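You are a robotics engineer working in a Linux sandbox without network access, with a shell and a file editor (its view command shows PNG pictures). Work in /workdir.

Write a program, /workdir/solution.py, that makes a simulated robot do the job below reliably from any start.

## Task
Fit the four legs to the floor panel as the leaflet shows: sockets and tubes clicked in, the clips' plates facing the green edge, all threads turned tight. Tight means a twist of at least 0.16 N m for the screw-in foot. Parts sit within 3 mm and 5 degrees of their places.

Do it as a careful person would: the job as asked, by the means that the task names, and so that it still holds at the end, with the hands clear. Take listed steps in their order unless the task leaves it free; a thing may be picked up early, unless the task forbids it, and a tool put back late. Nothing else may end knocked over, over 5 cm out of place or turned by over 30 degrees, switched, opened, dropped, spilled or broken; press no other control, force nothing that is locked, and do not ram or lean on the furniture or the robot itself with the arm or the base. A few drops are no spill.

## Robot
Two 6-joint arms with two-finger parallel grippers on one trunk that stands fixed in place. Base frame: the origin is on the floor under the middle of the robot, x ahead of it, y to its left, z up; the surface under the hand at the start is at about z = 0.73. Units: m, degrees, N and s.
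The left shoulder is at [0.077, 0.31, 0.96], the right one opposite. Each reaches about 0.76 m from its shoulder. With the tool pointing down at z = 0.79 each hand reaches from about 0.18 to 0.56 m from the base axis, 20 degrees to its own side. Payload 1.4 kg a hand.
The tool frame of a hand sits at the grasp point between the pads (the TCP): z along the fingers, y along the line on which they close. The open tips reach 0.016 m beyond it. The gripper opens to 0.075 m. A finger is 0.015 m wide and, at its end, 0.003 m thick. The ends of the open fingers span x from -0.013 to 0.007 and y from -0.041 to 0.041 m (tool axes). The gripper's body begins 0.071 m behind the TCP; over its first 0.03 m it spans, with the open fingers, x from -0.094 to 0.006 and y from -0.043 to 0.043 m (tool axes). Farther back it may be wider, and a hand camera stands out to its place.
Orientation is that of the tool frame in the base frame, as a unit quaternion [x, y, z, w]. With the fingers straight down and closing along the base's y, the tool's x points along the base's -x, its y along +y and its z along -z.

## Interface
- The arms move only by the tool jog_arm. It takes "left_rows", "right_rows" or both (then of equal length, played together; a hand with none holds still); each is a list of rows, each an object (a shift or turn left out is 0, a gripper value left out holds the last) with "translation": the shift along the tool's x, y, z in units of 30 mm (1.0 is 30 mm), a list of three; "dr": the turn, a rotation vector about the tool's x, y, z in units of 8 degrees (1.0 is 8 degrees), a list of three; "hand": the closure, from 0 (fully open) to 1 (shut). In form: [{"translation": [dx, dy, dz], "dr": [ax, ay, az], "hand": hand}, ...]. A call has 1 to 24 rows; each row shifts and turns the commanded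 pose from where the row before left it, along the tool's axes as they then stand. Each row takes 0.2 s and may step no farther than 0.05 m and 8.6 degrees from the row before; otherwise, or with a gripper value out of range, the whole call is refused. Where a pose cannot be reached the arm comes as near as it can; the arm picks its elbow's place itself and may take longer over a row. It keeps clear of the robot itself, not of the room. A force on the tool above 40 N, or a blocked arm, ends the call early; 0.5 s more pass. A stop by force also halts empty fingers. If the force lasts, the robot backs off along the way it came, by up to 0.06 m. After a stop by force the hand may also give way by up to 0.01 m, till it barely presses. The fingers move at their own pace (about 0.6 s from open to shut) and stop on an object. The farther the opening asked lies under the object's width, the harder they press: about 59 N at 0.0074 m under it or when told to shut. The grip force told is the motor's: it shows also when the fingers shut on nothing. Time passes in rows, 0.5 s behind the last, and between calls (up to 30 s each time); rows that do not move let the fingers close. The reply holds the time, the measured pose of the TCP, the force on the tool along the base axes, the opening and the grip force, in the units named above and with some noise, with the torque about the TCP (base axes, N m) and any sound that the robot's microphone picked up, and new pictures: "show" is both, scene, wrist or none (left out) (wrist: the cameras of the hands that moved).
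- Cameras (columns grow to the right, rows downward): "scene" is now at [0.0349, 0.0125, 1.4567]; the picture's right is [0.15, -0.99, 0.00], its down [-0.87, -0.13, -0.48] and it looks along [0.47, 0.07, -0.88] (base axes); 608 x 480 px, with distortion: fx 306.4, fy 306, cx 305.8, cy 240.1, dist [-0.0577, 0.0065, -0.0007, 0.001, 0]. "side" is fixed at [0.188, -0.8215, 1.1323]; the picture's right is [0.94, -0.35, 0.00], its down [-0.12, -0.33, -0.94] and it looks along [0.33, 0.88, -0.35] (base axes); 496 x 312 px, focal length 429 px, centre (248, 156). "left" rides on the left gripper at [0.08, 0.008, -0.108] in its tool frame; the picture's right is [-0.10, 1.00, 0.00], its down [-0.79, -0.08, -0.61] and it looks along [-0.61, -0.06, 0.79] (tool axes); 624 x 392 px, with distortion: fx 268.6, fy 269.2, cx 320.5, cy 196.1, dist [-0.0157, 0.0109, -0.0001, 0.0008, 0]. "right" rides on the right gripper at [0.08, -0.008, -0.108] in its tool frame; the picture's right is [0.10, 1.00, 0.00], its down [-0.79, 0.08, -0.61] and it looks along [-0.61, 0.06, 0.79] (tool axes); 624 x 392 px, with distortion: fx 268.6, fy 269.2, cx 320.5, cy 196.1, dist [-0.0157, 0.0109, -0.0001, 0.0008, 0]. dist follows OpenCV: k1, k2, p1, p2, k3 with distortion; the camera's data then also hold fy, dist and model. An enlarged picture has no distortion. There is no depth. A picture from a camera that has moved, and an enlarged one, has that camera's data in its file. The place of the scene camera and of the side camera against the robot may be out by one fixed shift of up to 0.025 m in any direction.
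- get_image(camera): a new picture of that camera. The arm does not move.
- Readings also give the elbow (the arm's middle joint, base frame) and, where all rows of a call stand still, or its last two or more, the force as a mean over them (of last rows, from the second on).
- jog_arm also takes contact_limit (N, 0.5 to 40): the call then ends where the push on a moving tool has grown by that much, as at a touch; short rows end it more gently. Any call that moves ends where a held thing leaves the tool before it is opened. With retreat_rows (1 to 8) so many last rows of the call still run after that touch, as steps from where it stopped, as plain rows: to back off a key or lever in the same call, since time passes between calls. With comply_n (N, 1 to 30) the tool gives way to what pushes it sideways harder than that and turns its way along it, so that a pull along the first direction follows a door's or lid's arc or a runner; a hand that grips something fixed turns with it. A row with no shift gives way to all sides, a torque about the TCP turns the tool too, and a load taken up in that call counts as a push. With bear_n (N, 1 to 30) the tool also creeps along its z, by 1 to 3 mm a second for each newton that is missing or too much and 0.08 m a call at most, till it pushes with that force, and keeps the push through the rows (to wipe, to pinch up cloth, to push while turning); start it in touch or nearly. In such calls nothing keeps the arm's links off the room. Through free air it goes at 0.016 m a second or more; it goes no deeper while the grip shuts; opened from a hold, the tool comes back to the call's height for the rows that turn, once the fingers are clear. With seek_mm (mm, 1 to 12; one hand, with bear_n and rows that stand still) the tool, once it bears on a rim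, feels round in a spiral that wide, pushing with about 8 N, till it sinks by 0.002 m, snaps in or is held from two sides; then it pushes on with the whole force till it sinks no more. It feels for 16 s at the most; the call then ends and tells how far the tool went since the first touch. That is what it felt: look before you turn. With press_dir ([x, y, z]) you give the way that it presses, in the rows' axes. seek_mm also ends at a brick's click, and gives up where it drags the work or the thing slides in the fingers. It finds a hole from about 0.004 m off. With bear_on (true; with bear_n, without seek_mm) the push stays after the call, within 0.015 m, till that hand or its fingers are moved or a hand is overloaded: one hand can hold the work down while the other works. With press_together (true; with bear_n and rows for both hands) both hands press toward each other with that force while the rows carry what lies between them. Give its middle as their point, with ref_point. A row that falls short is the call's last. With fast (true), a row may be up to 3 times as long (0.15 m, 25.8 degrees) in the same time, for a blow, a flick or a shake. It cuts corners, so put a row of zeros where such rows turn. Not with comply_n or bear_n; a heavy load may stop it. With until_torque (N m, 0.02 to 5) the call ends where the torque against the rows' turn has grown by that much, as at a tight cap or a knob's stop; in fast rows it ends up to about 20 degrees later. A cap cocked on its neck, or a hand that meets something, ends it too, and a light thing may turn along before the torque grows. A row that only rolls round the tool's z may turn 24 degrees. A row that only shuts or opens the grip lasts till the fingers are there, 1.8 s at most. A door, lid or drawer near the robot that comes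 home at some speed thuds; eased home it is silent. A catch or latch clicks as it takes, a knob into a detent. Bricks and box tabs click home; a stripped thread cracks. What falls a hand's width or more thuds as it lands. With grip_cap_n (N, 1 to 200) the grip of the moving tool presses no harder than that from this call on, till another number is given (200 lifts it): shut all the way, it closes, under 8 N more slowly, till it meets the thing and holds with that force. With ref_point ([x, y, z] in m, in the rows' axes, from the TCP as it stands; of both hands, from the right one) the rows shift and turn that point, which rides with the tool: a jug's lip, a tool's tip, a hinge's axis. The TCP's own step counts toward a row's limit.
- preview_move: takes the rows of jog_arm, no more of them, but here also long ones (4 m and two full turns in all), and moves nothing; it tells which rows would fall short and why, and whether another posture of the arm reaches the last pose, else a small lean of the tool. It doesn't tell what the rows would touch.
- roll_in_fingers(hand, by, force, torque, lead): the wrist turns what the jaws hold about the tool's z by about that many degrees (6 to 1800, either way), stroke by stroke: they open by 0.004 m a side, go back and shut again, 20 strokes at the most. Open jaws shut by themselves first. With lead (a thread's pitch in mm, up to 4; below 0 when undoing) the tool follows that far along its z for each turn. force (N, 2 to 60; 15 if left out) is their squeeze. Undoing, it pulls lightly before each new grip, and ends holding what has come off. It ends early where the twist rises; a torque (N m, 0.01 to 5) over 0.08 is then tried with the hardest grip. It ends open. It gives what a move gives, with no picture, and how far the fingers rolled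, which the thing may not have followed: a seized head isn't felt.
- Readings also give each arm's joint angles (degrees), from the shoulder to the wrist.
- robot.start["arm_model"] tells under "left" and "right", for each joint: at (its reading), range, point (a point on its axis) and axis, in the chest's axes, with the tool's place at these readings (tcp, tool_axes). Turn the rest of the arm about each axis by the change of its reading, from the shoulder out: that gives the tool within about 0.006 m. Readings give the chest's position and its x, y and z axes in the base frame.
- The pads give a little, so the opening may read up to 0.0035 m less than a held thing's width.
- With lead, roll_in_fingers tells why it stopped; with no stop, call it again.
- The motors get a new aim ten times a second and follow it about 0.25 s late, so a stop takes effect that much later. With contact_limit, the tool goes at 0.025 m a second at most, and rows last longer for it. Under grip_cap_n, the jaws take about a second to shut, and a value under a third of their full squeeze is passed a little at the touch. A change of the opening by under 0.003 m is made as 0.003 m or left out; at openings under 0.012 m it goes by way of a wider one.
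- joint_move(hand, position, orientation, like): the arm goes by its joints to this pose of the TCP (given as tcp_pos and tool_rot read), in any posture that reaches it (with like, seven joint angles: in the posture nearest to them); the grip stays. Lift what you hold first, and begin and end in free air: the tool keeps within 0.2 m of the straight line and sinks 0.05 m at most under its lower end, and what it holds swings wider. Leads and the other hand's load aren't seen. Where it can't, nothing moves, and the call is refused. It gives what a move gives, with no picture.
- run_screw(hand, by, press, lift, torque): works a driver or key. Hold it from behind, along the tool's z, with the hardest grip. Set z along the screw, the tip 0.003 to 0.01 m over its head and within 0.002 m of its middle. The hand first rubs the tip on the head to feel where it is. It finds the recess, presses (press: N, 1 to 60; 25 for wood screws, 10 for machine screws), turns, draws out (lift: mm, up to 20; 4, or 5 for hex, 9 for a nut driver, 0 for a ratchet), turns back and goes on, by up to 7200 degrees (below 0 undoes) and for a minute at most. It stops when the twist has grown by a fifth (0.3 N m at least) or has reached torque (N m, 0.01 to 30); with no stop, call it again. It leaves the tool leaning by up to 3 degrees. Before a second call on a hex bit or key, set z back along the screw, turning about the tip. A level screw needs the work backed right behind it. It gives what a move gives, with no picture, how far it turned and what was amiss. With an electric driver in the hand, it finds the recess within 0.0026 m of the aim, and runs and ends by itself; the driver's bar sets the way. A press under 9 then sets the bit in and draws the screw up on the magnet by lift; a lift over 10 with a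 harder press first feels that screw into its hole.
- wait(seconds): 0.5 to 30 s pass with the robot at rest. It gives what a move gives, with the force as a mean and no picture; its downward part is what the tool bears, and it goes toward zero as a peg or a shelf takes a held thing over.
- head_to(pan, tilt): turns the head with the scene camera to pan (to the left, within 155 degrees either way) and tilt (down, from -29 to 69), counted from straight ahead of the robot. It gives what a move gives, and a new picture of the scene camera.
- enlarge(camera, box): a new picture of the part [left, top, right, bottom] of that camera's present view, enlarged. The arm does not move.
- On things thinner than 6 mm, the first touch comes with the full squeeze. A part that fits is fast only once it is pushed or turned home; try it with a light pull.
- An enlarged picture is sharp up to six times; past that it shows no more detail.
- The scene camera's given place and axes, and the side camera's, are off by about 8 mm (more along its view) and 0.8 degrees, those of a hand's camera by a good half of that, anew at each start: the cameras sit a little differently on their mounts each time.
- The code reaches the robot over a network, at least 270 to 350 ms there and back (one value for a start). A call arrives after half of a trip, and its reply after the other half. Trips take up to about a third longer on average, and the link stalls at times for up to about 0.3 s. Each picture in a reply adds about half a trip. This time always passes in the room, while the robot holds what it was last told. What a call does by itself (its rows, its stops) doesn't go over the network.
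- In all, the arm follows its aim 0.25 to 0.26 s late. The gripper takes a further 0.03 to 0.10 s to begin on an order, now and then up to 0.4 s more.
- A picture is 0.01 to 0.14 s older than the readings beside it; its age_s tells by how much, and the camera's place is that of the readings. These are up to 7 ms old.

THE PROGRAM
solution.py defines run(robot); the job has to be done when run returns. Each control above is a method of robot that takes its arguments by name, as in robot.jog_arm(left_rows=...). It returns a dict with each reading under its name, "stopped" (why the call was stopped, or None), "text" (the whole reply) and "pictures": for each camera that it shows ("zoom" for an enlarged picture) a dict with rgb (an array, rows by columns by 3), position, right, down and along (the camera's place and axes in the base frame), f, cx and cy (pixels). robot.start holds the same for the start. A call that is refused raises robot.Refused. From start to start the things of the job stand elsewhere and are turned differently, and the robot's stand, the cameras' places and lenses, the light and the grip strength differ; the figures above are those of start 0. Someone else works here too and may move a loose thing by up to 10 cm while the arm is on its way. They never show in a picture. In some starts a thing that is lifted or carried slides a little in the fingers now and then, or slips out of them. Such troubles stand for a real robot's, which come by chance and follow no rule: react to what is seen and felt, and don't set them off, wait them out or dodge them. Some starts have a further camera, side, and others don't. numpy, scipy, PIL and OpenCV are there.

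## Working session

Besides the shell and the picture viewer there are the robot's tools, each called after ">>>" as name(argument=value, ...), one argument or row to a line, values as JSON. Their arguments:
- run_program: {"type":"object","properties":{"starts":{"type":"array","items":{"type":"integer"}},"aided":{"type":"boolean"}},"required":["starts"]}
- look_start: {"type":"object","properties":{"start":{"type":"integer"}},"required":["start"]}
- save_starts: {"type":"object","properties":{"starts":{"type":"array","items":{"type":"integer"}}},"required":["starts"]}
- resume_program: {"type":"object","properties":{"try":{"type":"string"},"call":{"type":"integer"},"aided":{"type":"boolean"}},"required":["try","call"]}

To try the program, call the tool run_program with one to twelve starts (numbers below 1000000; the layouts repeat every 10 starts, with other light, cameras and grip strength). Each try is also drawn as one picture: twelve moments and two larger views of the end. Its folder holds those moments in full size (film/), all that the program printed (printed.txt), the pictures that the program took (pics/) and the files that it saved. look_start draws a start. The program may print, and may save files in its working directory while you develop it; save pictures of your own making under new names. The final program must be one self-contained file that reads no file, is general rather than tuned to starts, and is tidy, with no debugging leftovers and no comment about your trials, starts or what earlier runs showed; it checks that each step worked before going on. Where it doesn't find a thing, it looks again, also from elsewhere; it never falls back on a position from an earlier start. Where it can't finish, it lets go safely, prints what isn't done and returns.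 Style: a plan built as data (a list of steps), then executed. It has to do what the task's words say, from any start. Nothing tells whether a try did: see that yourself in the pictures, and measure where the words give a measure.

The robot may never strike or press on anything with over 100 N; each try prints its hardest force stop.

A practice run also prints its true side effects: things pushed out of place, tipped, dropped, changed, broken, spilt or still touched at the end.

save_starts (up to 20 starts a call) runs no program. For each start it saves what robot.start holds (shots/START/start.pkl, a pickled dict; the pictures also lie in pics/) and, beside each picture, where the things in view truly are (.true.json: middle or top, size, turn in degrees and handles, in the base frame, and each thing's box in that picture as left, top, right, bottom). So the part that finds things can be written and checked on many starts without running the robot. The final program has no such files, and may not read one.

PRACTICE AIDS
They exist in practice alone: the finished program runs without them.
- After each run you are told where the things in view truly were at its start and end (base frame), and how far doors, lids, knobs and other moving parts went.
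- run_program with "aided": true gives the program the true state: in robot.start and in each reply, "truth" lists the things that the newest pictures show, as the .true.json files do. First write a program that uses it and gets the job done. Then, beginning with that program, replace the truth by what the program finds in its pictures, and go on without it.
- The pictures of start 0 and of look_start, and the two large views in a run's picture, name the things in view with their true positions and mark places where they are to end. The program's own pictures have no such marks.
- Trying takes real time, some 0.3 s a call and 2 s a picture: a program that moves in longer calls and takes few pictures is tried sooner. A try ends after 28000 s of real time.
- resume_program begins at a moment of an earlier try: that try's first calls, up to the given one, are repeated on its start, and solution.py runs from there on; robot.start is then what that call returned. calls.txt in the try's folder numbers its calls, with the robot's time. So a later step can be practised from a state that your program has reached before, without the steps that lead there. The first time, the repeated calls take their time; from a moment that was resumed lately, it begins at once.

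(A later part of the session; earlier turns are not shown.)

View /workdir/v/m0.png

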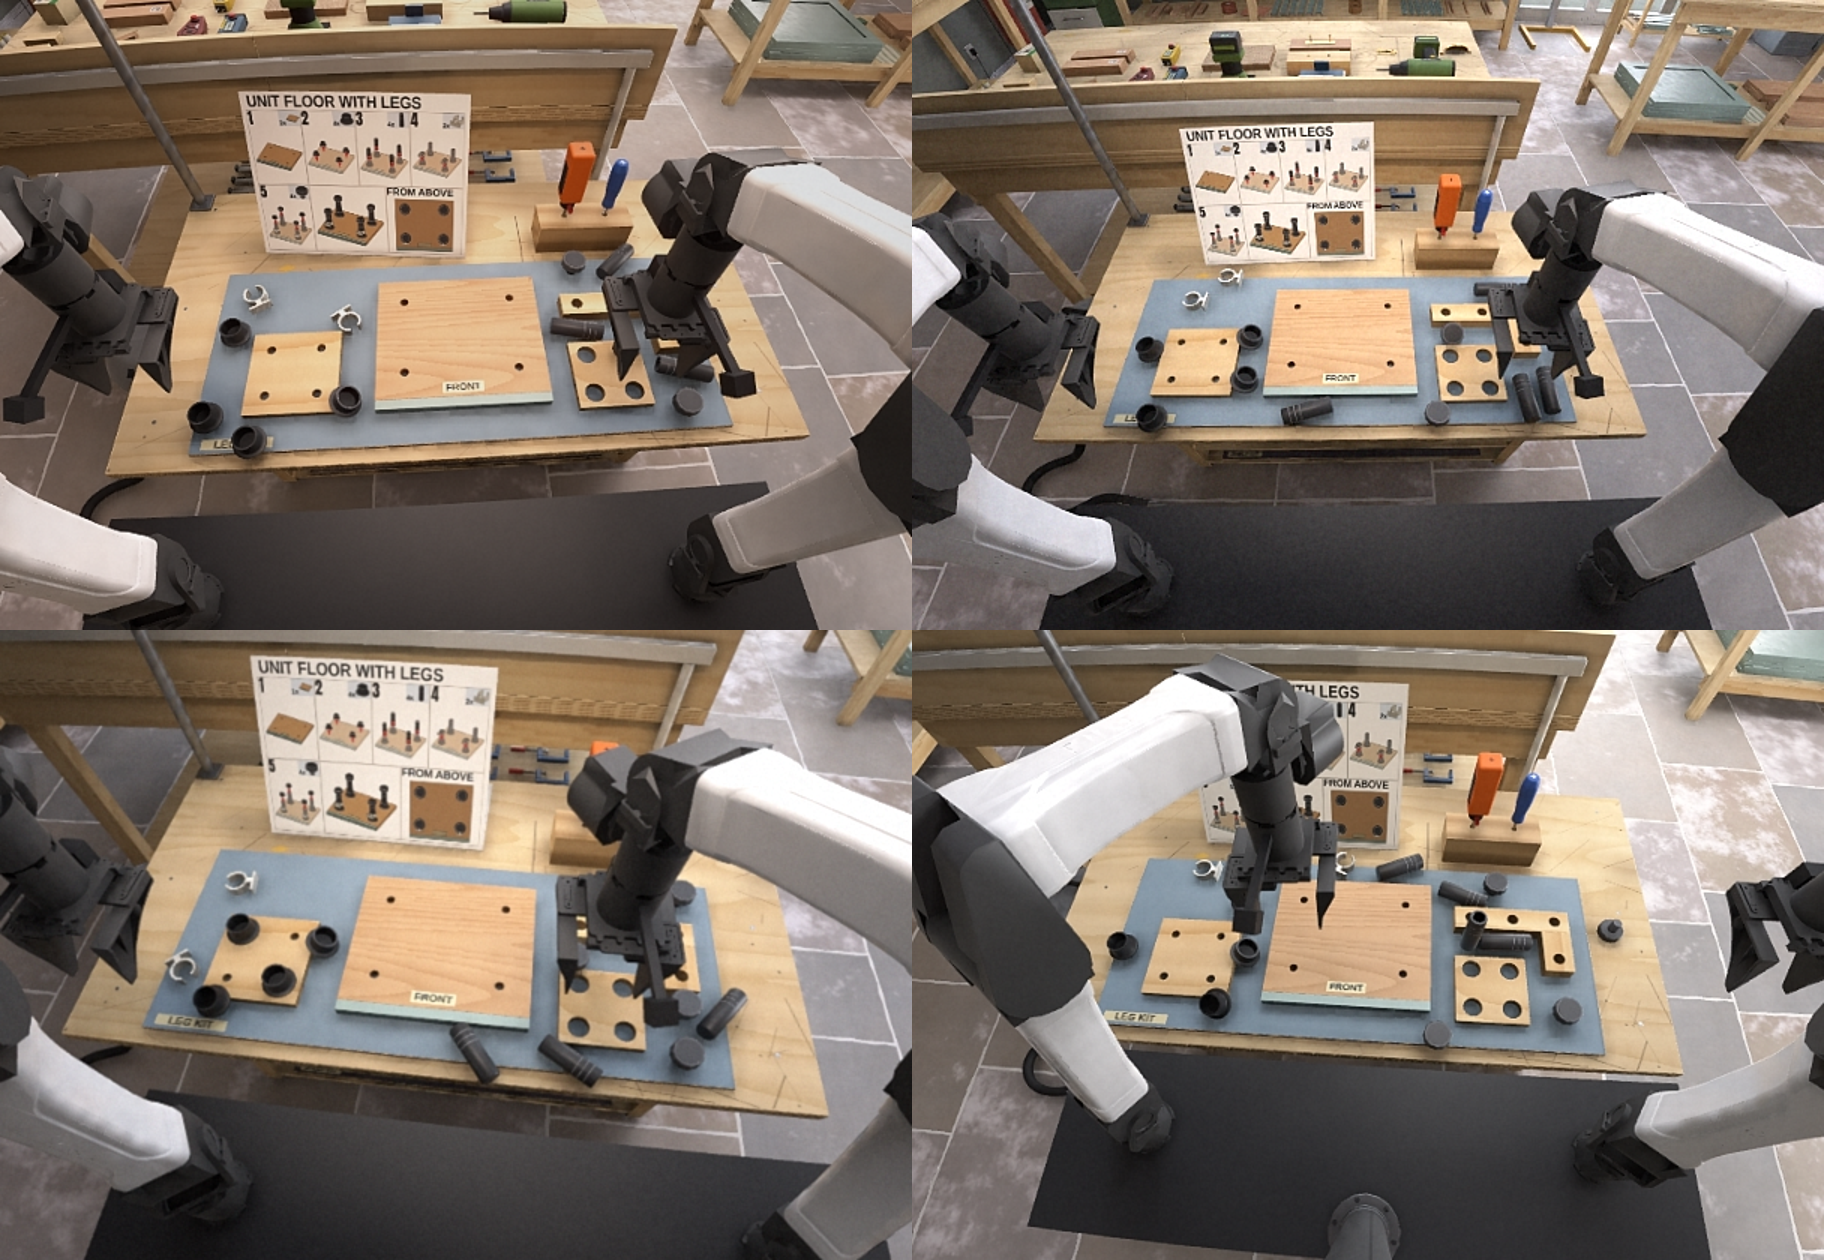

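View /workdir/v/m1.png

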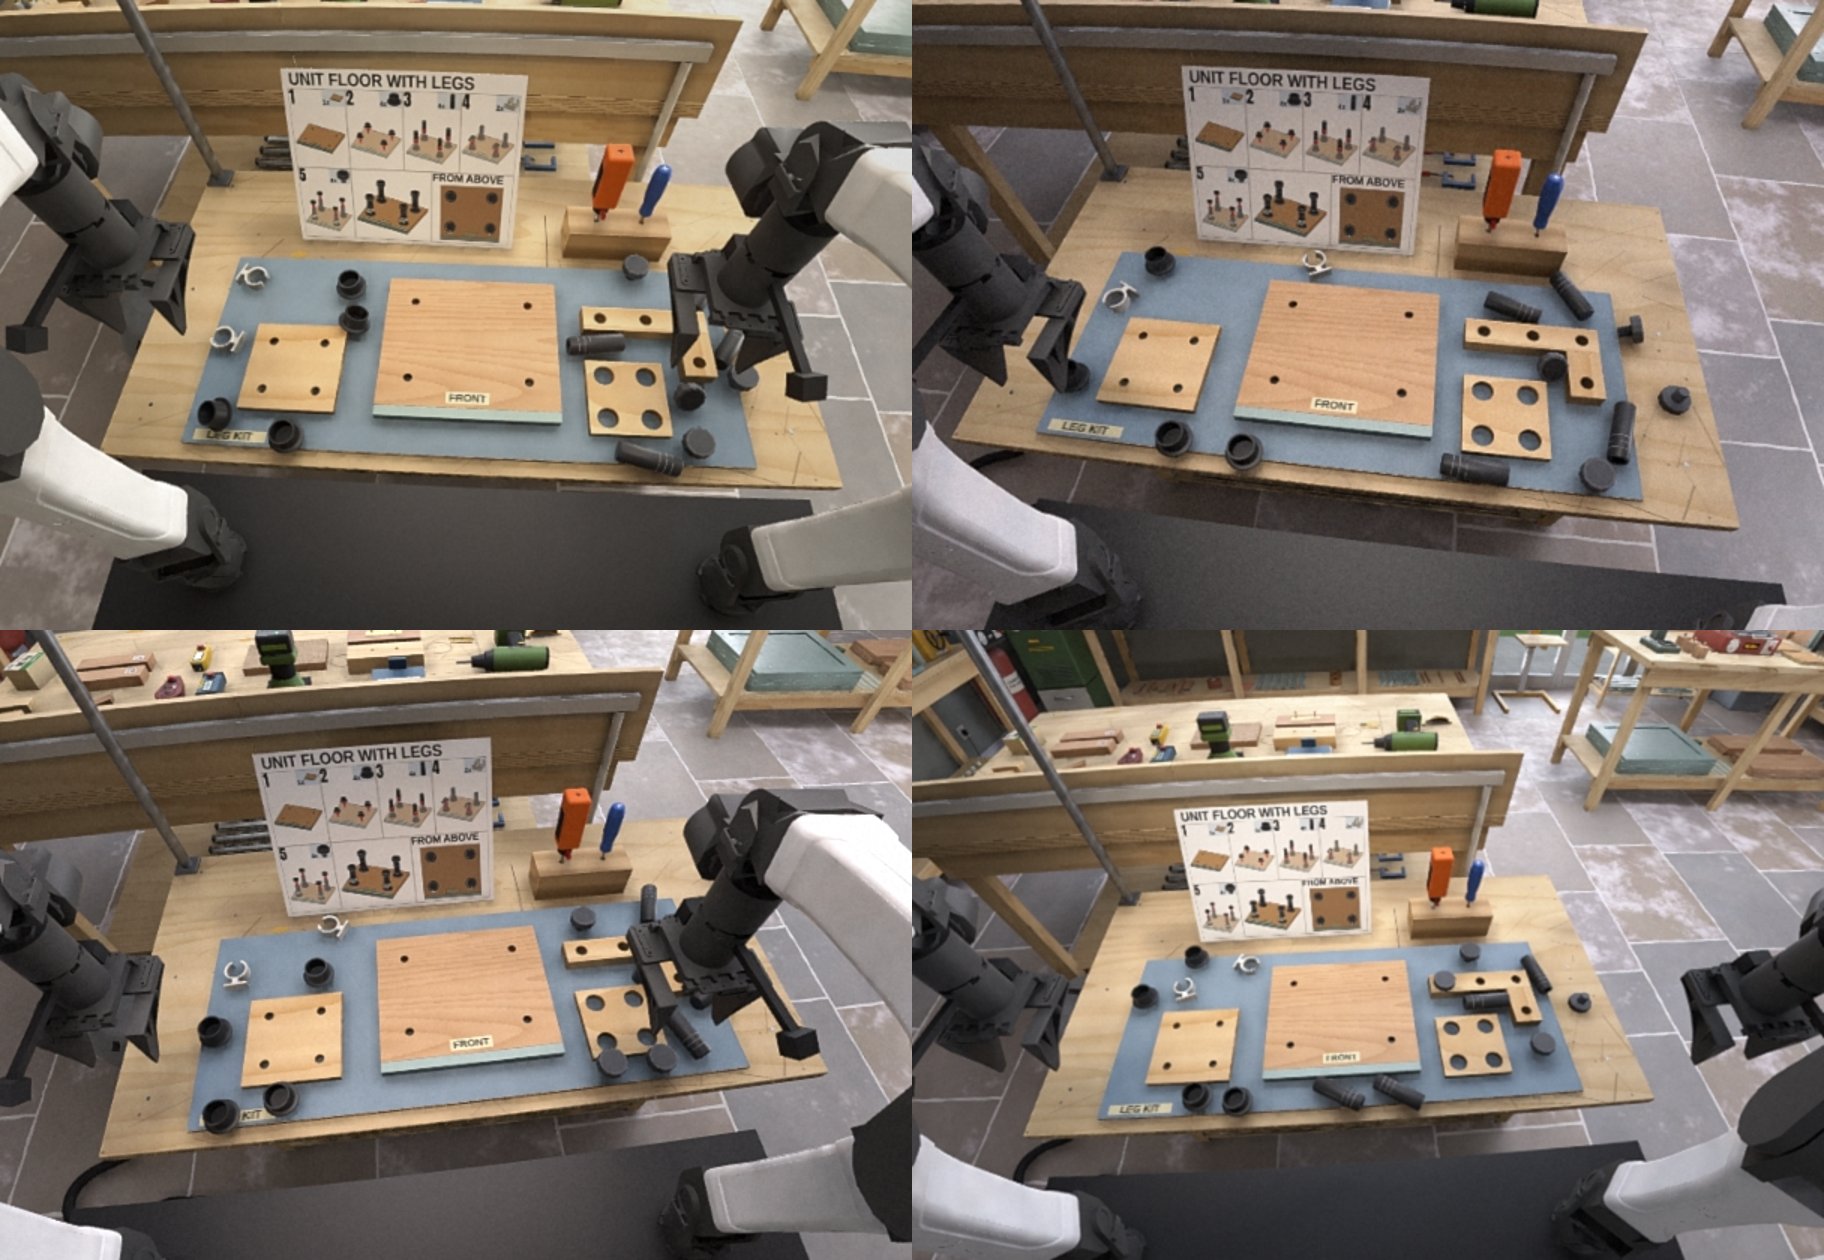

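```bash
cd /workdir && cat > solution.py <<'E'
import numpy as np, time
def run(robot):
    print(robot.start.get('truth'))
    print([a for a in dir(robot) if not a.startswith('_')])
    for box in ([195,40,275,110],[270,45,350,115],[200,100,280,160],[270,105,345,165],[150,160,240,200],[300,255,400,305],[125,200,240,265]):
        t=time.time()
        r=robot.enlarge(camera='scene',box=box)
        print(time.time()-t,{k:(v if k!='rgb' else v.shape) for k,v in r['pictures']['zoom'].items()})
    print(r['text'])
    print(r.keys())
    for box in ([150,160,260,270],[255,165,400,300],[130,100,260,150]):
        r=robot.enlarge(camera='side',box=box)
    r=robot.enlarge(camera='left',box=[255,225,410,290])
    r=robot.enlarge(camera='right',box=[225,180,345,300])
    r=robot.enlarge(camera='right',box=[340,60,510,150])
E
```

```text
(no output)
```

>>> run_program(
  starts=[0],
  aided=true,
)

```text
start 0: the program ran to its end; ended at 6 s after 13 calls; force stops 0; side effects: none; picture: runs/002_start0/film.png
truly, at the start (base frame, m): plinth clip middle [0.548, 0.525, 0.748], turned -30.0 degrees; plinth clip middle [0.54, 0.411, 0.748], turned 80.0 degrees; leg socket middle [0.313, 0.47, 0.758], turned 45.0 degrees; leg tube middle [0.311, -0.254, 0.755], turned 59.0 degrees; screw-in foot middle [0.607, -0.288, 0.758], turned 6.0 degrees; leg socket middle [0.443, 0.547, 0.757], turned 16.0 degrees; leg tube middle [0.47, -0.36, 0.753], turned -77.0 degrees; screw-in foot middle [0.481, -0.151, 0.76], turned 19.0 degrees; leg socket middle [0.552, 0.335, 0.757], turned 29.0 degrees; leg tube middle [0.474, -0.223, 0.786], turned 79.0 degrees; screw-in foot middle [0.615, -0.158, 0.758], turned -42.0 degrees; leg socket middle [0.424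, 0.312, 0.758], turned -166.0 degrees; leg tube middle [0.311, -0.006, 0.755], turned 15.0 degrees; screw-in foot middle [0.292, -0.107, 0.758], turned -24.0 degrees; leg kit board middle [0.475, 0.11, 0.747], turned -90.0 degrees; unit floor panel middle [0.476, 0.11, 0.748], turned -90.0 degrees
truly, at the end (base frame, m): plinth clip middle [0.548, 0.525, 0.748], turned -30.0 degrees; plinth clip middle [0.54, 0.411, 0.748], turned 80.0 degrees; leg socket middle [0.313, 0.47, 0.758], turned 45.0 degrees; leg tube middle [0.311, -0.254, 0.755], turned 59.0 degrees; screw-in foot middle [0.607, -0.288, 0.758], turned 6.0 degrees; leg socket middle [0.443, 0.547, 0.757], turned 16.0 degrees; leg tube middle [0.47, -0.36, 0.753], turned -77.0 degrees; screw-in foot middle [0.481, -0.151, 0.76], turned 19.0 degrees; leg socket middle [0.552, 0.335, 0.757], turned 29.0 degrees; leg tube middle [0.474, -0.223, 0.786], turned 79.0 degrees; screw-in foot middle [0.615, -0.158, 0.758], turned -42.0 degrees; leg socket middle [0.424, 0.312, 0.758], turned -166.0 degrees; leg tube middle [0.311, -0.006, 0.755], turned 15.0 degrees; screw-in foot middle [0.292, -0.107, 0.758], turned -24.0 degrees; leg kit board middle [0.475, 0.11, 0.747], turned -90.0 degrees; unit floor panel middle [0.476, 0.11, 0.748], turned -90.0 degrees
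: [0.292, -0.107, 0.758], 'size': [0.048, 0.048, 0.039], 'yaw': -24.0, 'tilt': 0, 'foot_top_z': [0.739, 0.778]}, {'name': 'leg kit board', 'centre': [0.475, 0.11, 0.747], 'size': [0.92, 0.38, 0.035], 'yaw': -90.0, 'tilt': 0, 'foot_top_z': [0.73, 0.765]}, {'name': 'unit floor panel', 'centre': [0.476, 0.11, 0.748], 'size': [0.3, 0.268, 0.018], 'yaw': -90.0, 'tilt': 0, 'foot_top_z': [0.739, 0.757]}]
['Refused', 'start']
0.5261721611022949 {'position': array([0.0349, 0.0125, 1.4567]), 'right': array([ 0.1521, -0.9884,  0.    ]), 'down': array([-0.8687, -0.1337, -0.477 ]), 'along': array([ 0.4714,  0.0725, -0.8789]), 'f': 1956.7, 'cx': 769.7, 'cy': 1320.6, 'age_s': 0.05, 'rgb': (480, 608, 3)}
0.5810980796813965 {'position': array([0.0349, 0.0125, 1.4567]), 'right': array([ 0.1521, -0.9884,  0.    ]), 'down': array([-0.8687, -0.1337, -0.477 ]), 'along': array([ 0.4714,  0.0726, -0.8789]), 'f': 1999.5, 'cx': 276.8, 'cy': 1304.6, 'age_s': 0.05, 'rgb': (480, 608, 3)}
0.571159839630127 {'position': array([0.0349, 0.0125, 1.4567]), 'right': array([ 0.1521, -0.9884,  0.    ]), 'down': array([-0.8687, -0.1337, -0.477 ]), 'along': array([ 0.4714,  0.0726, -0.8789]), 'f': 2270.6, 'cx': 800.0, 'cy': 1067.8, 'age_s': 0.04, 'rgb': (480, 608, 3)}
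0.5580859184265137 {'position': array([0.0349, 0.0125, 1.4567]), 'right': array([ 0.1521, -0.9884,  0.    ]), 'down': array([-0.8687, -0.1337, -0.477 ]), 'along': array([ 0.4714,  0.0726, -0.8789]), 'f': 2395.4, 'cx': 290.9, 'cy': 1069.6, 'age_s': 0.041, 'rgb': (480, 608, 3)}
0.5757102966308594 {'position': array([0.0349, 0.0125, 1.4567]), 'right': array([ 0.1521, -0.9884,  0.    ]), 'down': array([-0.8687, -0.1337, -0.477 ]), 'along': array([ 0.4714,  0.0726, -0.8789]), 'f': 2004.3, 'cx': 1039.9, 'cy': 638.9, 'age_s': 0.031, 'rgb': (480, 608, 3)}
0.5959134101867676 {'position': array([0.0349, 0.0125, 1.4567]), 'right': array([ 0.1521, -0.9884,  0.    ]), 'down': array([-0.8687, -0.1337, -0.477 ]), 'along': array([ 0.4714,  0.0726, -0.8789]), 'f': 1849.6, 'cx': 34.9, 'cy': -2.9, 'age_s': 0.031, 'rgb': (480, 608, 3)}
0.5939319133758545 {'position': array([0.0349, 0.0125, 1.4567]), 'right': array([ 0.1521, -0.9884,  0.    ]), 'down': array([-0.8687, -0.1337, -0.477 ]), 'along': array([ 0.4714,  0.0726, -0.8789]), 'f': 1566.1, 'cx': 945.5, 'cy': 279.2, 'age_s': 0.055, 'rgb': (480, 608, 3)}
5.11 times; it has an f, cx and cy of its own
dict_keys(['stopped', 'text', '5.11 times; it has an f, cx and cy of its own', 'truth', 'pictures'])
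```

```bash
cd /workdir && ls -R runs/002_start0 | head -80; cat runs/002_start0/calls.txt; cat > mont.py <<'E'
import sys
from PIL import Image, ImageDraw
def mont(files,out,cols=3,w=608):
    ims=[Image.open(f).convert('RGB') for f in files]
    ims=[i.resize((w,int(i.size[1]*w/i.size[0])),Image.BICUBIC) for i in ims]
    h=max(i.size[1] for i in ims)
    W=Image.new('RGB',(w*cols,h*((len(ims)+cols-1)//cols)))
    for j,i in enumerate(ims):
        ImageDraw.Draw(i).text((3,3),files[j].split('/')[-1],fill=(255,255,0))
        W.paste(i,((j%cols)*w,(j//cols)*h))
    W.save(out)
if __name__=='__main__':
    mont(sys.argv[4:],sys.argv[1],int(sys.argv[2]),int(sys.argv[3]))
E
python3 mont.py v/a.png 2 800 $(ls runs/002_start0/pics/*zoom*.png | head -4); python3 mont.py v/b.png 3 608 $(ls runs/002_start0/pics/*zoom*.png | tail -9)
```

```text
runs/002_start0:
calls.txt
film
film.png
pics
printed.txt
solution.py

runs/002_start0/film:
00_0s.png
01_0s.png
02_0s.png
03_5s.png
04_5s.png
05_5s.png
06_5s.png
07_5s.png
08_5s.png
09_6s.png
10_6s.png
11_6s.png

runs/002_start0/pics:
000_left.json
000_left.png
000_right.json
000_right.png
000_scene.json
000_scene.png
000_side.json
000_side.png
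001_zoom.json
001_zoom.png
002_zoom.json
002_zoom.png
003_zoom.json
003_zoom.png
004_zoom.json
004_zoom.png
005_zoom.json
005_zoom.png
006_zoom.json
006_zoom.png
007_zoom.json
007_zoom.png
008_zoom.json
008_zoom.png
009_zoom.json
009_zoom.png
010_zoom.json
010_zoom.png
011_zoom.json
011_zoom.png
013_zoom.json
013_zoom.png
014_zoom.json
014_zoom.png
1 0.2 s enlarge
2 0.7 s enlarge
3 1.2 s enlarge
4 1.7 s enlarge
5 2.2 s enlarge
6 2.7 s enlarge
7 3.2 s enlarge
8 3.7 s enlarge
9 4.2 s enlarge
10 4.7 s enlarge
11 5.1 s enlarge
12 5.6 s enlarge
13 6.1 s enlarge
```

View /workdir/v/a.png

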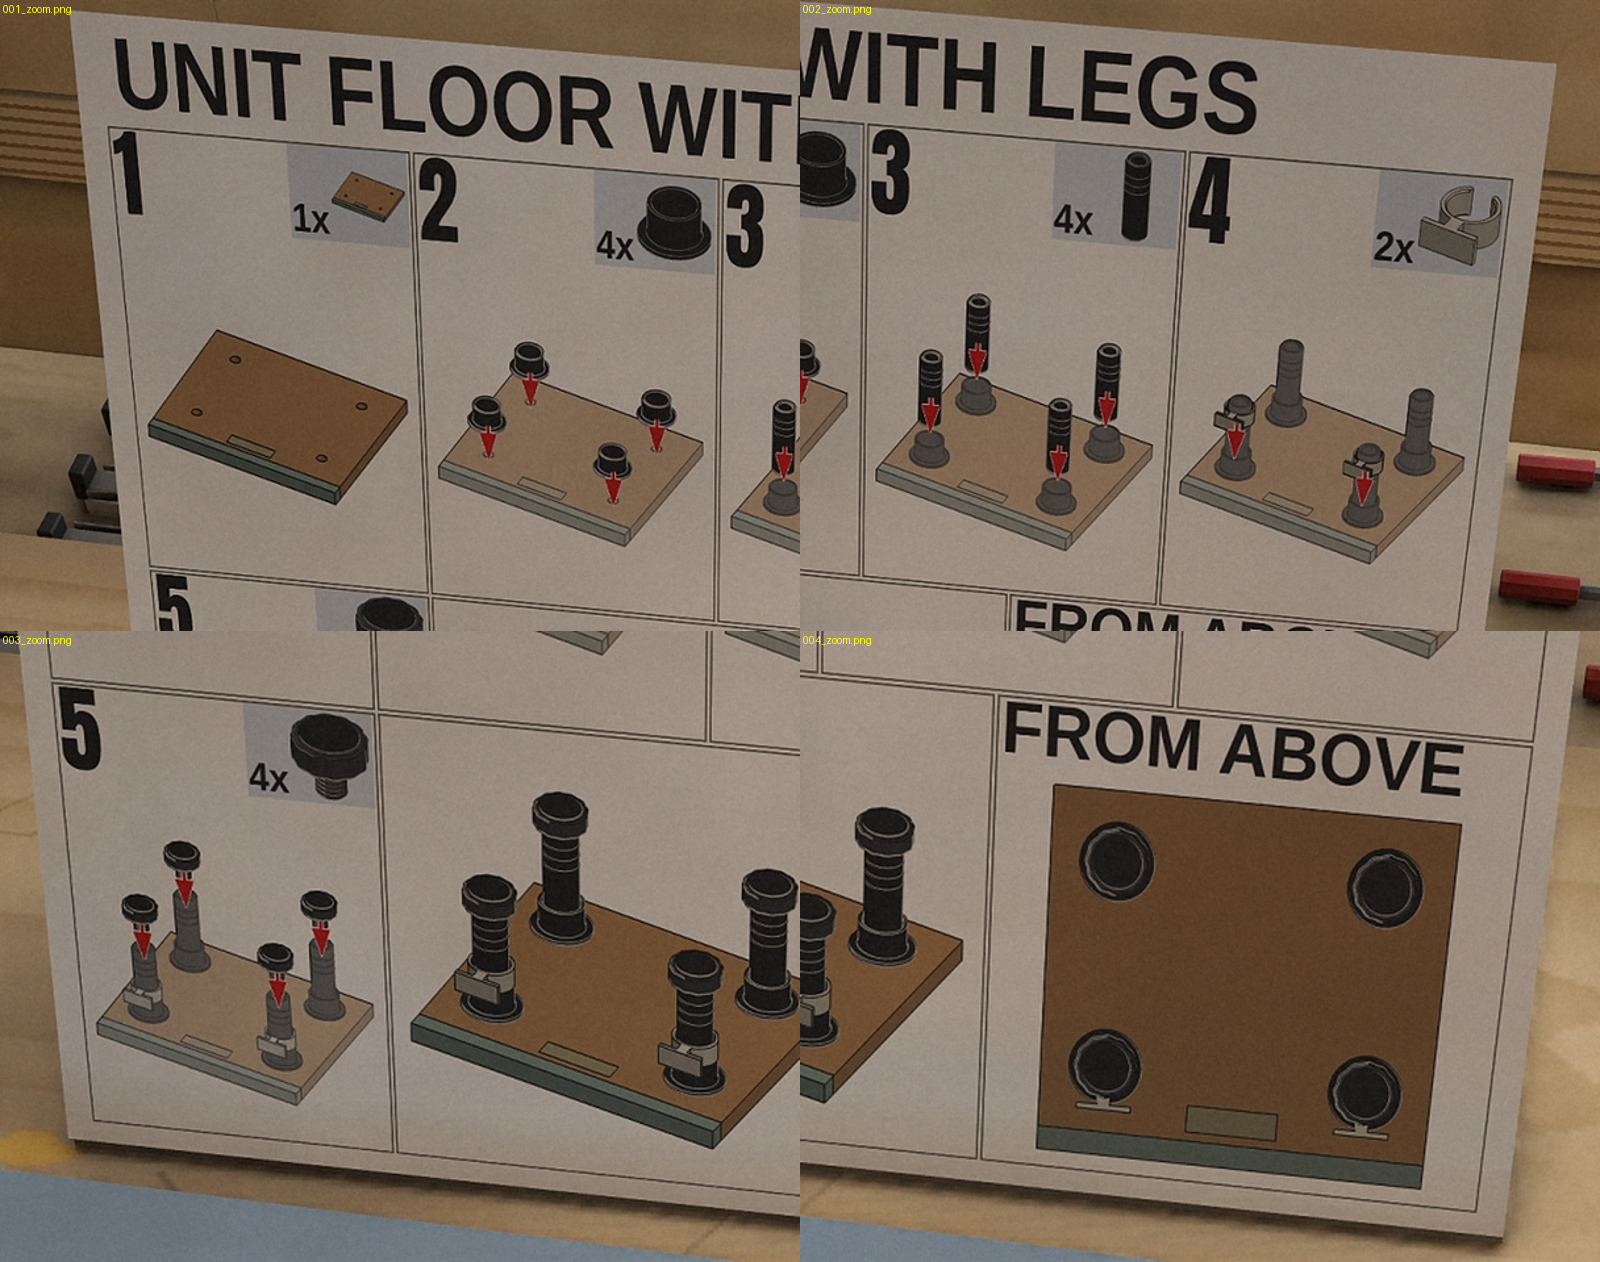

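View /workdir/v/b.png

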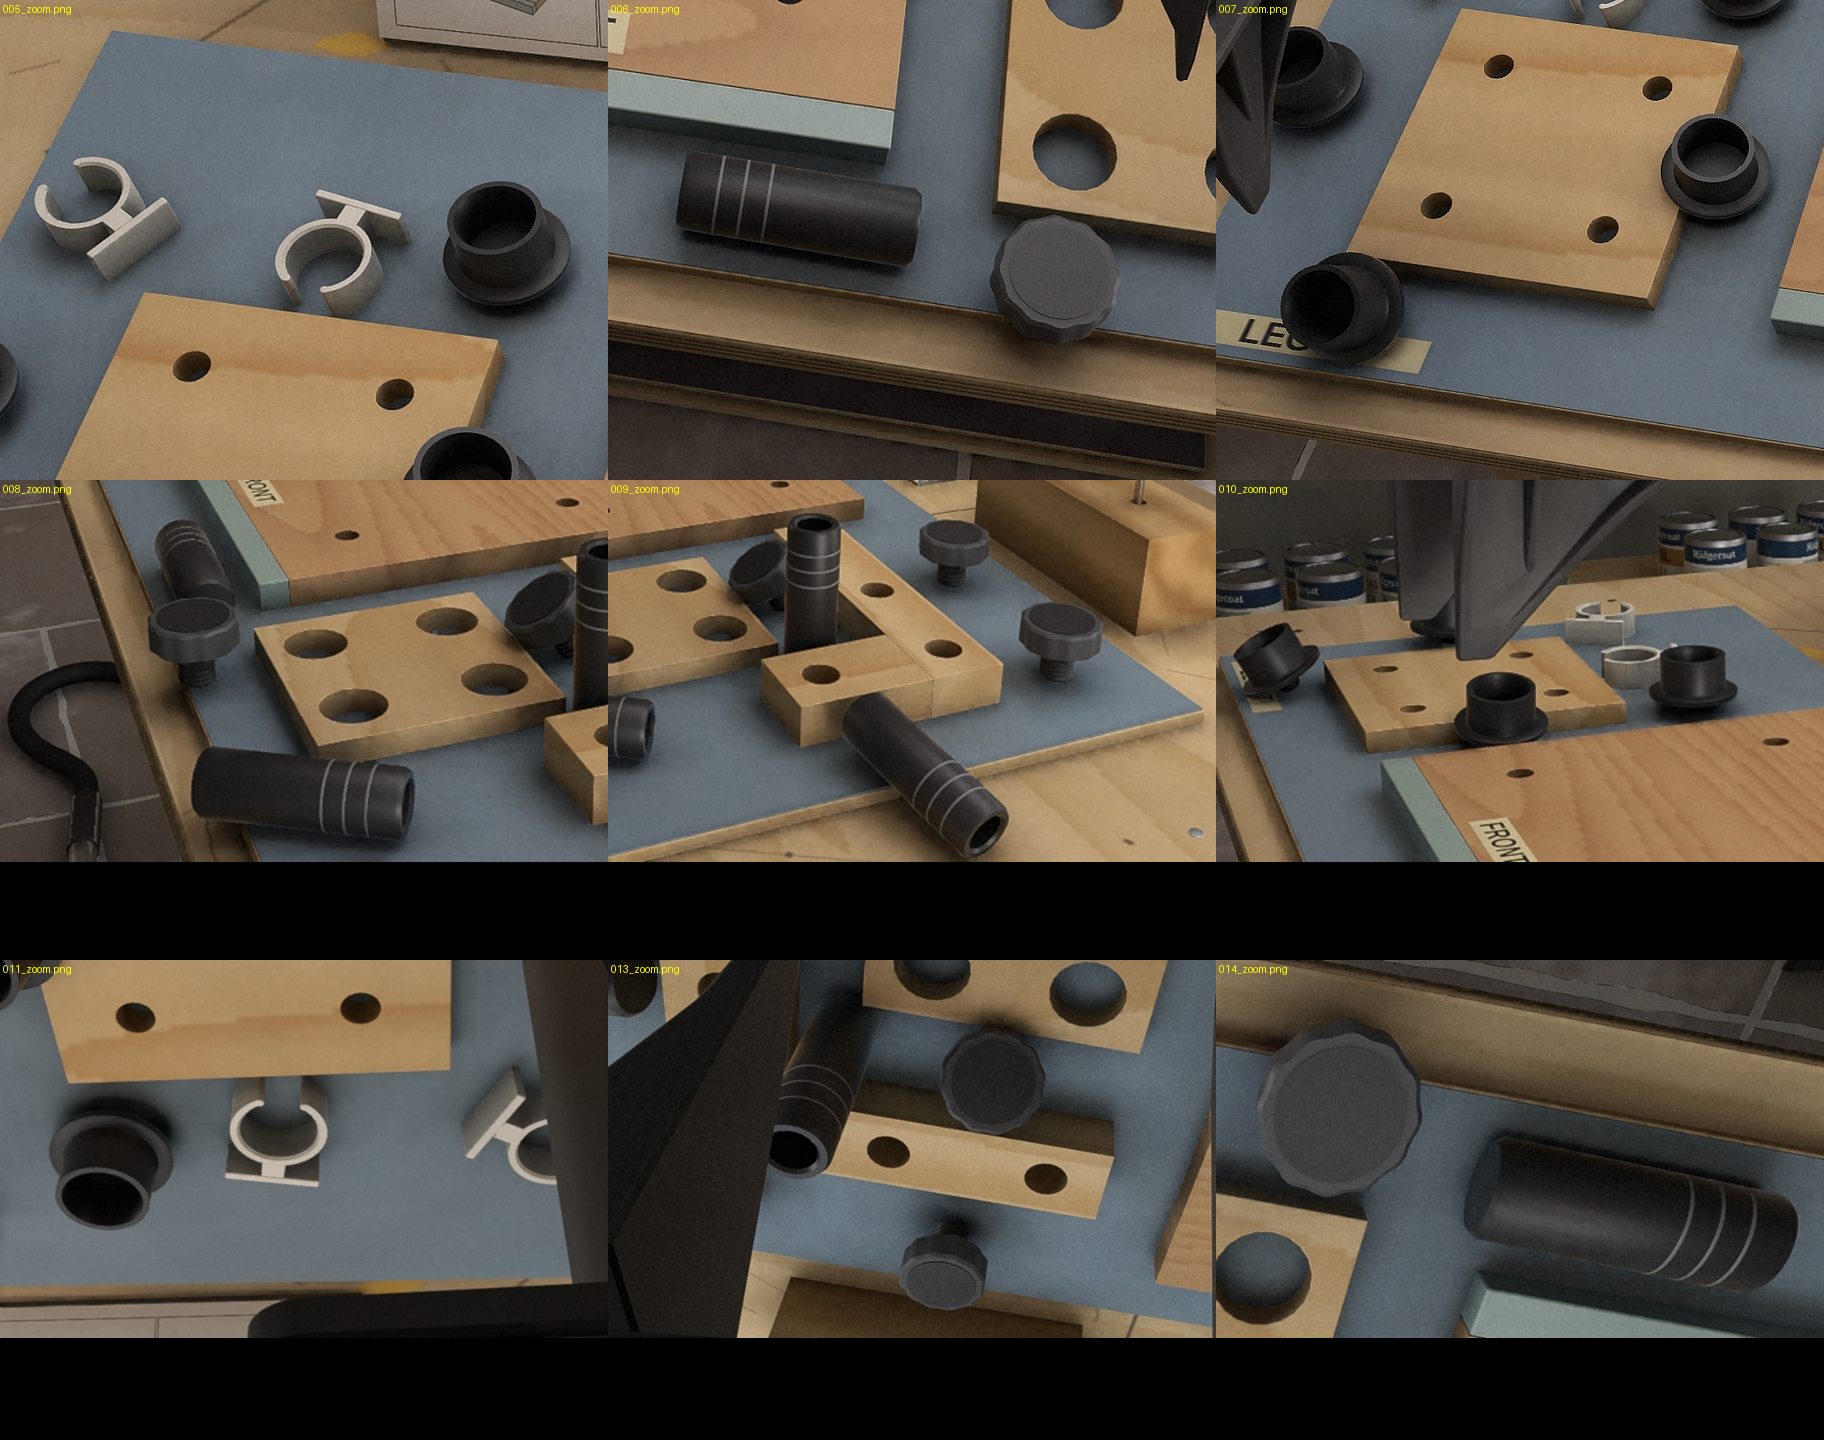

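```bash
cd /workdir
cat > solution.py <<'E'
import numpy as np, time, os, sys
def run(robot):
    print(os.getcwd(), os.cpu_count(), sys.version, os.listdir('.'))
    def call(name,**k):
        t=time.time()
        try: r=getattr(robot,name)(**k)
        except robot.Refused as e:
            print('REFUSED',name,e); return None
        print('##',name,str(k)[:150],'real %.2f'%(time.time()-t)); return r
    def brief(r): print('   ',r['time'],r['right_tcp_pos'],r['right_tool_rot'],r['right_joint angles'],r['right_wrist_force'],r['right_torque'],r['stopped'])
    r=call('preview_move',right_rows=[{'translation':[-20,0,0]}]); print(r['text'], r.keys())
    r=call('preview_move',right_rows=[{'translation':[0,0,0]}]); print(r['text'], r.keys())
    r=call('jog_arm',right_rows=[{}]); print(r['text'], r.keys())
    for i in range(3): brief(call('jog_arm',right_rows=[{}]))
    for i in range(2): brief(call('jog_arm',right_rows=[{'translation':[-1,0,0]}]))
    for i in range(2): brief(call('jog_arm',right_rows=[{}]))
    for i in range(2): brief(call('jog_arm',right_rows=[{'translation':[1,0,0]}]))
    for i in range(8): brief(call('jog_arm',right_rows=[{'translation':[-1/30,0,0]}]))
    for i in range(8): brief(call('jog_arm',right_rows=[{'translation':[0,1/30,0]}]))
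    for i in range(8): brief(call('jog_arm',right_rows=[{'translation':[0,-1/30,0]}]))
    brief(call('jog_arm',right_rows=[{'translation':[0,-.2,0]}]*24))
    r=call('wait',seconds=10); print(r['text'])
    r=call('joint_move',hand='right',position=[0.2,-0.45,1.0],orientation=[0,1,0,0]); print(r['text'])
    brief(call('jog_arm',right_rows=[{}]))
    r=call('head_to',pan=0,tilt=55); print(r['text'], {k:v for k,v in r['pictures']['scene'].items() if k!='rgb'})
    r=call('get_image',camera='right'); print(r['text'], r.keys())
E
```

```text
(no output)
```

>>> run_program(
  starts=[0],
)

```text
start 0: the program ran to its end; ended at 57 s after 42 calls; force stops 0; side effects: none; picture: runs/003_start0/film.png
truly, at the start (base frame, m): plinth clip middle [0.548, 0.525, 0.748], turned -30.0 degrees; plinth clip middle [0.54, 0.411, 0.748], turned 80.0 degrees; leg socket middle [0.313, 0.47, 0.758], turned 45.0 degrees; leg tube middle [0.311, -0.254, 0.755], turned 59.0 degrees; screw-in foot middle [0.607, -0.288, 0.758], turned 6.0 degrees; leg socket middle [0.443, 0.547, 0.757], turned 16.0 degrees; leg tube middle [0.47, -0.36, 0.753], turned -77.0 degrees; screw-in foot middle [0.481, -0.151, 0.76], turned 19.0 degrees; leg socket middle [0.552, 0.335, 0.757], turned 29.0 degrees; leg tube middle [0.474, -0.223, 0.786], turned 79.0 degrees; screw-in foot middle [0.615, -0.158, 0.758], turned -42.0 degrees; leg socket middle [0.424, 0.312, 0.758], turned -166.0 degrees; leg tube middle [0.311, -0.006, 0.755], turned 15.0 degrees; screw-in foot middle [0.292, -0.107, 0.758], turned -24.0 degrees; leg kit board middle [0.475, 0.11, 0.747], turned -90.0 degrees; unit floor panel middle [0.476, 0.11, 0.748], turned -90.0 degrees
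truly, at the end (base frame, m): plinth clip middle [0.548, 0.525, 0.748], turned -30.0 degrees; plinth clip middle [0.54, 0.411, 0.748], turned 80.0 degrees; leg socket middle [0.313, 0.47, 0.758], turned 45.0 degrees; leg tube middle [0.311, -0.254, 0.755], turned 59.0 degrees; screw-in foot middle [0.607, -0.288, 0.758], turned 6.0 degrees; leg socket middle [0.443, 0.547, 0.757], turned 16.0 degrees; leg tube middle [0.47, -0.36, 0.753], turned -77.0 degrees; screw-in foot middle [0.481, -0.151, 0.76], turned 19.0 degrees; leg socket middle [0.552, 0.335, 0.757], turned 29.0 degrees; leg tube middle [0.474, -0.223, 0.786], turned 79.0 degrees; screw-in foot middle [0.615, -0.158, 0.758], turned -42.0 degrees; leg socket middle [0.424, 0.312, 0.758], turned -166.0 degrees; leg tube middle [0.311, -0.006, 0.755], turned 15.0 degrees; screw-in foot middle [0.292, -0.107, 0.758], turned -24.0 degrees; unit floor panel middle [0.476, 0.11, 0.748], turned -90.0 degrees; leg kit board middle [0.475, 0.11, 0.747], turned -90.0 degrees
joint angles: [3.7, 6.9, 0.0, 103.1, 71.0, 89.9, 3.2]
right_elbow: [0.1121, -0.2971, 1.2222]
chest position: [0.0001, 0.0001, 0.9599]
chest axes: [[1.0, 0.0, 0.0], [0.0, 1.0, 0.0], [0.0, 0.0, 1.0]]
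head pan, tilt: [8.8, 61.5]
## joint_move {'hand': 'right', 'position': [0.2, -0.45, 1.0], 'orientation': [0, 1, 0, 0]} real 1.03
time: 53.7
left_tcp_pos: [0.2727, 0.4446, 0.9551]
left_tool_rot: [-0.006, 1.0, -0.001, -0.01]
left_wrist_force: [0.9, -0.3, 0.5]
left_torque: [0.02, 0.01, -0.03]
left_width: 0.0749
left_gripper_force: 0.0
left_joint angles: [-29.2, 6.2, 0.0, 103.9, 70.9, 90.4, -28.6]
left_elbow: [0.1022, 0.324, 1.222]
right_tcp_pos: [0.2039, -0.4535, 1.0013]
right_tool_rot: [0.019, 1.0, -0.007, 0.003]
right_wrist_force: [2.7, -1.8, 1.6]
right_torque: [-0.03, -0.01, -0.05]
right_width: 0.0749
right_gripper_force: 0.0
right_joint angles: [-39.3, -6.8, 0.0, 106.0, 79.9, 90.4, -37.1]
right_elbow: [0.0511, -0.2929, 1.222]
chest position: [0.0001, 0.0001, 0.9599]
chest axes: [[1.0, -0.0001, 0.0], [0.0001, 1.0, 0.0], [0.0, 0.0, 1.0]]
head pan, tilt: [8.7, 61.5]
## jog_arm {'right_rows': [{}]} real 0.54
    54.8 [0.203, -0.454, 1.0009] [0.005, 1.0, -0.006, 0.001] [-39.3, -6.8, 0.0, 106.3, 80.0, 90.4, -38.7] [2.7, -2.3, 2.0] [-0.06, -0.01, -0.02] None
## head_to {'pan': 0, 'tilt': 55} real 1.56
time: 56.2
left_tcp_pos: [0.2726, 0.4447, 0.9551]
left_tool_rot: [-0.006, 1.0, -0.001, -0.01]
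left_wrist_force: [-0.2, 0.5, -0.3]
left_torque: [-0.02, 0.0, 0.0]
left_width: 0.0749
left_gripper_force: 0.1
left_joint angles: [-29.3, 6.2, 0.0, 103.9, 70.9, 90.4, -28.6]
left_elbow: [0.1022, 0.324, 1.222]
right_tcp_pos: [0.2029, -0.4539, 1.0008]
right_tool_rot: [0.005, 1.0, -0.006, 0.001]
right_wrist_force: [3.4, -1.5, 2.0]
right_torque: [-0.06, 0.0, -0.07]
right_width: 0.0749
right_gripper_force: 0.0
right_joint angles: [-39.3, -6.8, 0.0, 106.3, 80.0, 90.4, -38.7]
right_elbow: [0.0511, -0.2929, 1.222]
chest position: [0.0001, 0.0001, 0.9599]
chest axes: [[1.0, 0.0, 0.0], [0.0, 1.0, 0.0], [0.0, 0.0, 1.0]]
head pan, tilt: [0.1, 55.1] {'position': array([4.6300e-02, 1.0000e-04, 1.4664e+00]), 'right': array([ 0.0012, -1.    ,  0.    ]), 'down': array([-0.8201, -0.0009, -0.5722]), 'along': array([ 5.722e-01,  7.000e-04, -8.201e-01]), 'f': 306.4, 'cx': 305.8, 'cy': 240.1, 'fy': 306.0, 'dist': array([-0.0577,  0.0065, -0.0007,  0.001 ,  0.    ]), 'model': 'radial', 'age_s': 0.053}
## get_image {'camera': 'right'} real 0.72
taken dict_keys(['stopped', 'text', 'taken', 'pictures'])
```

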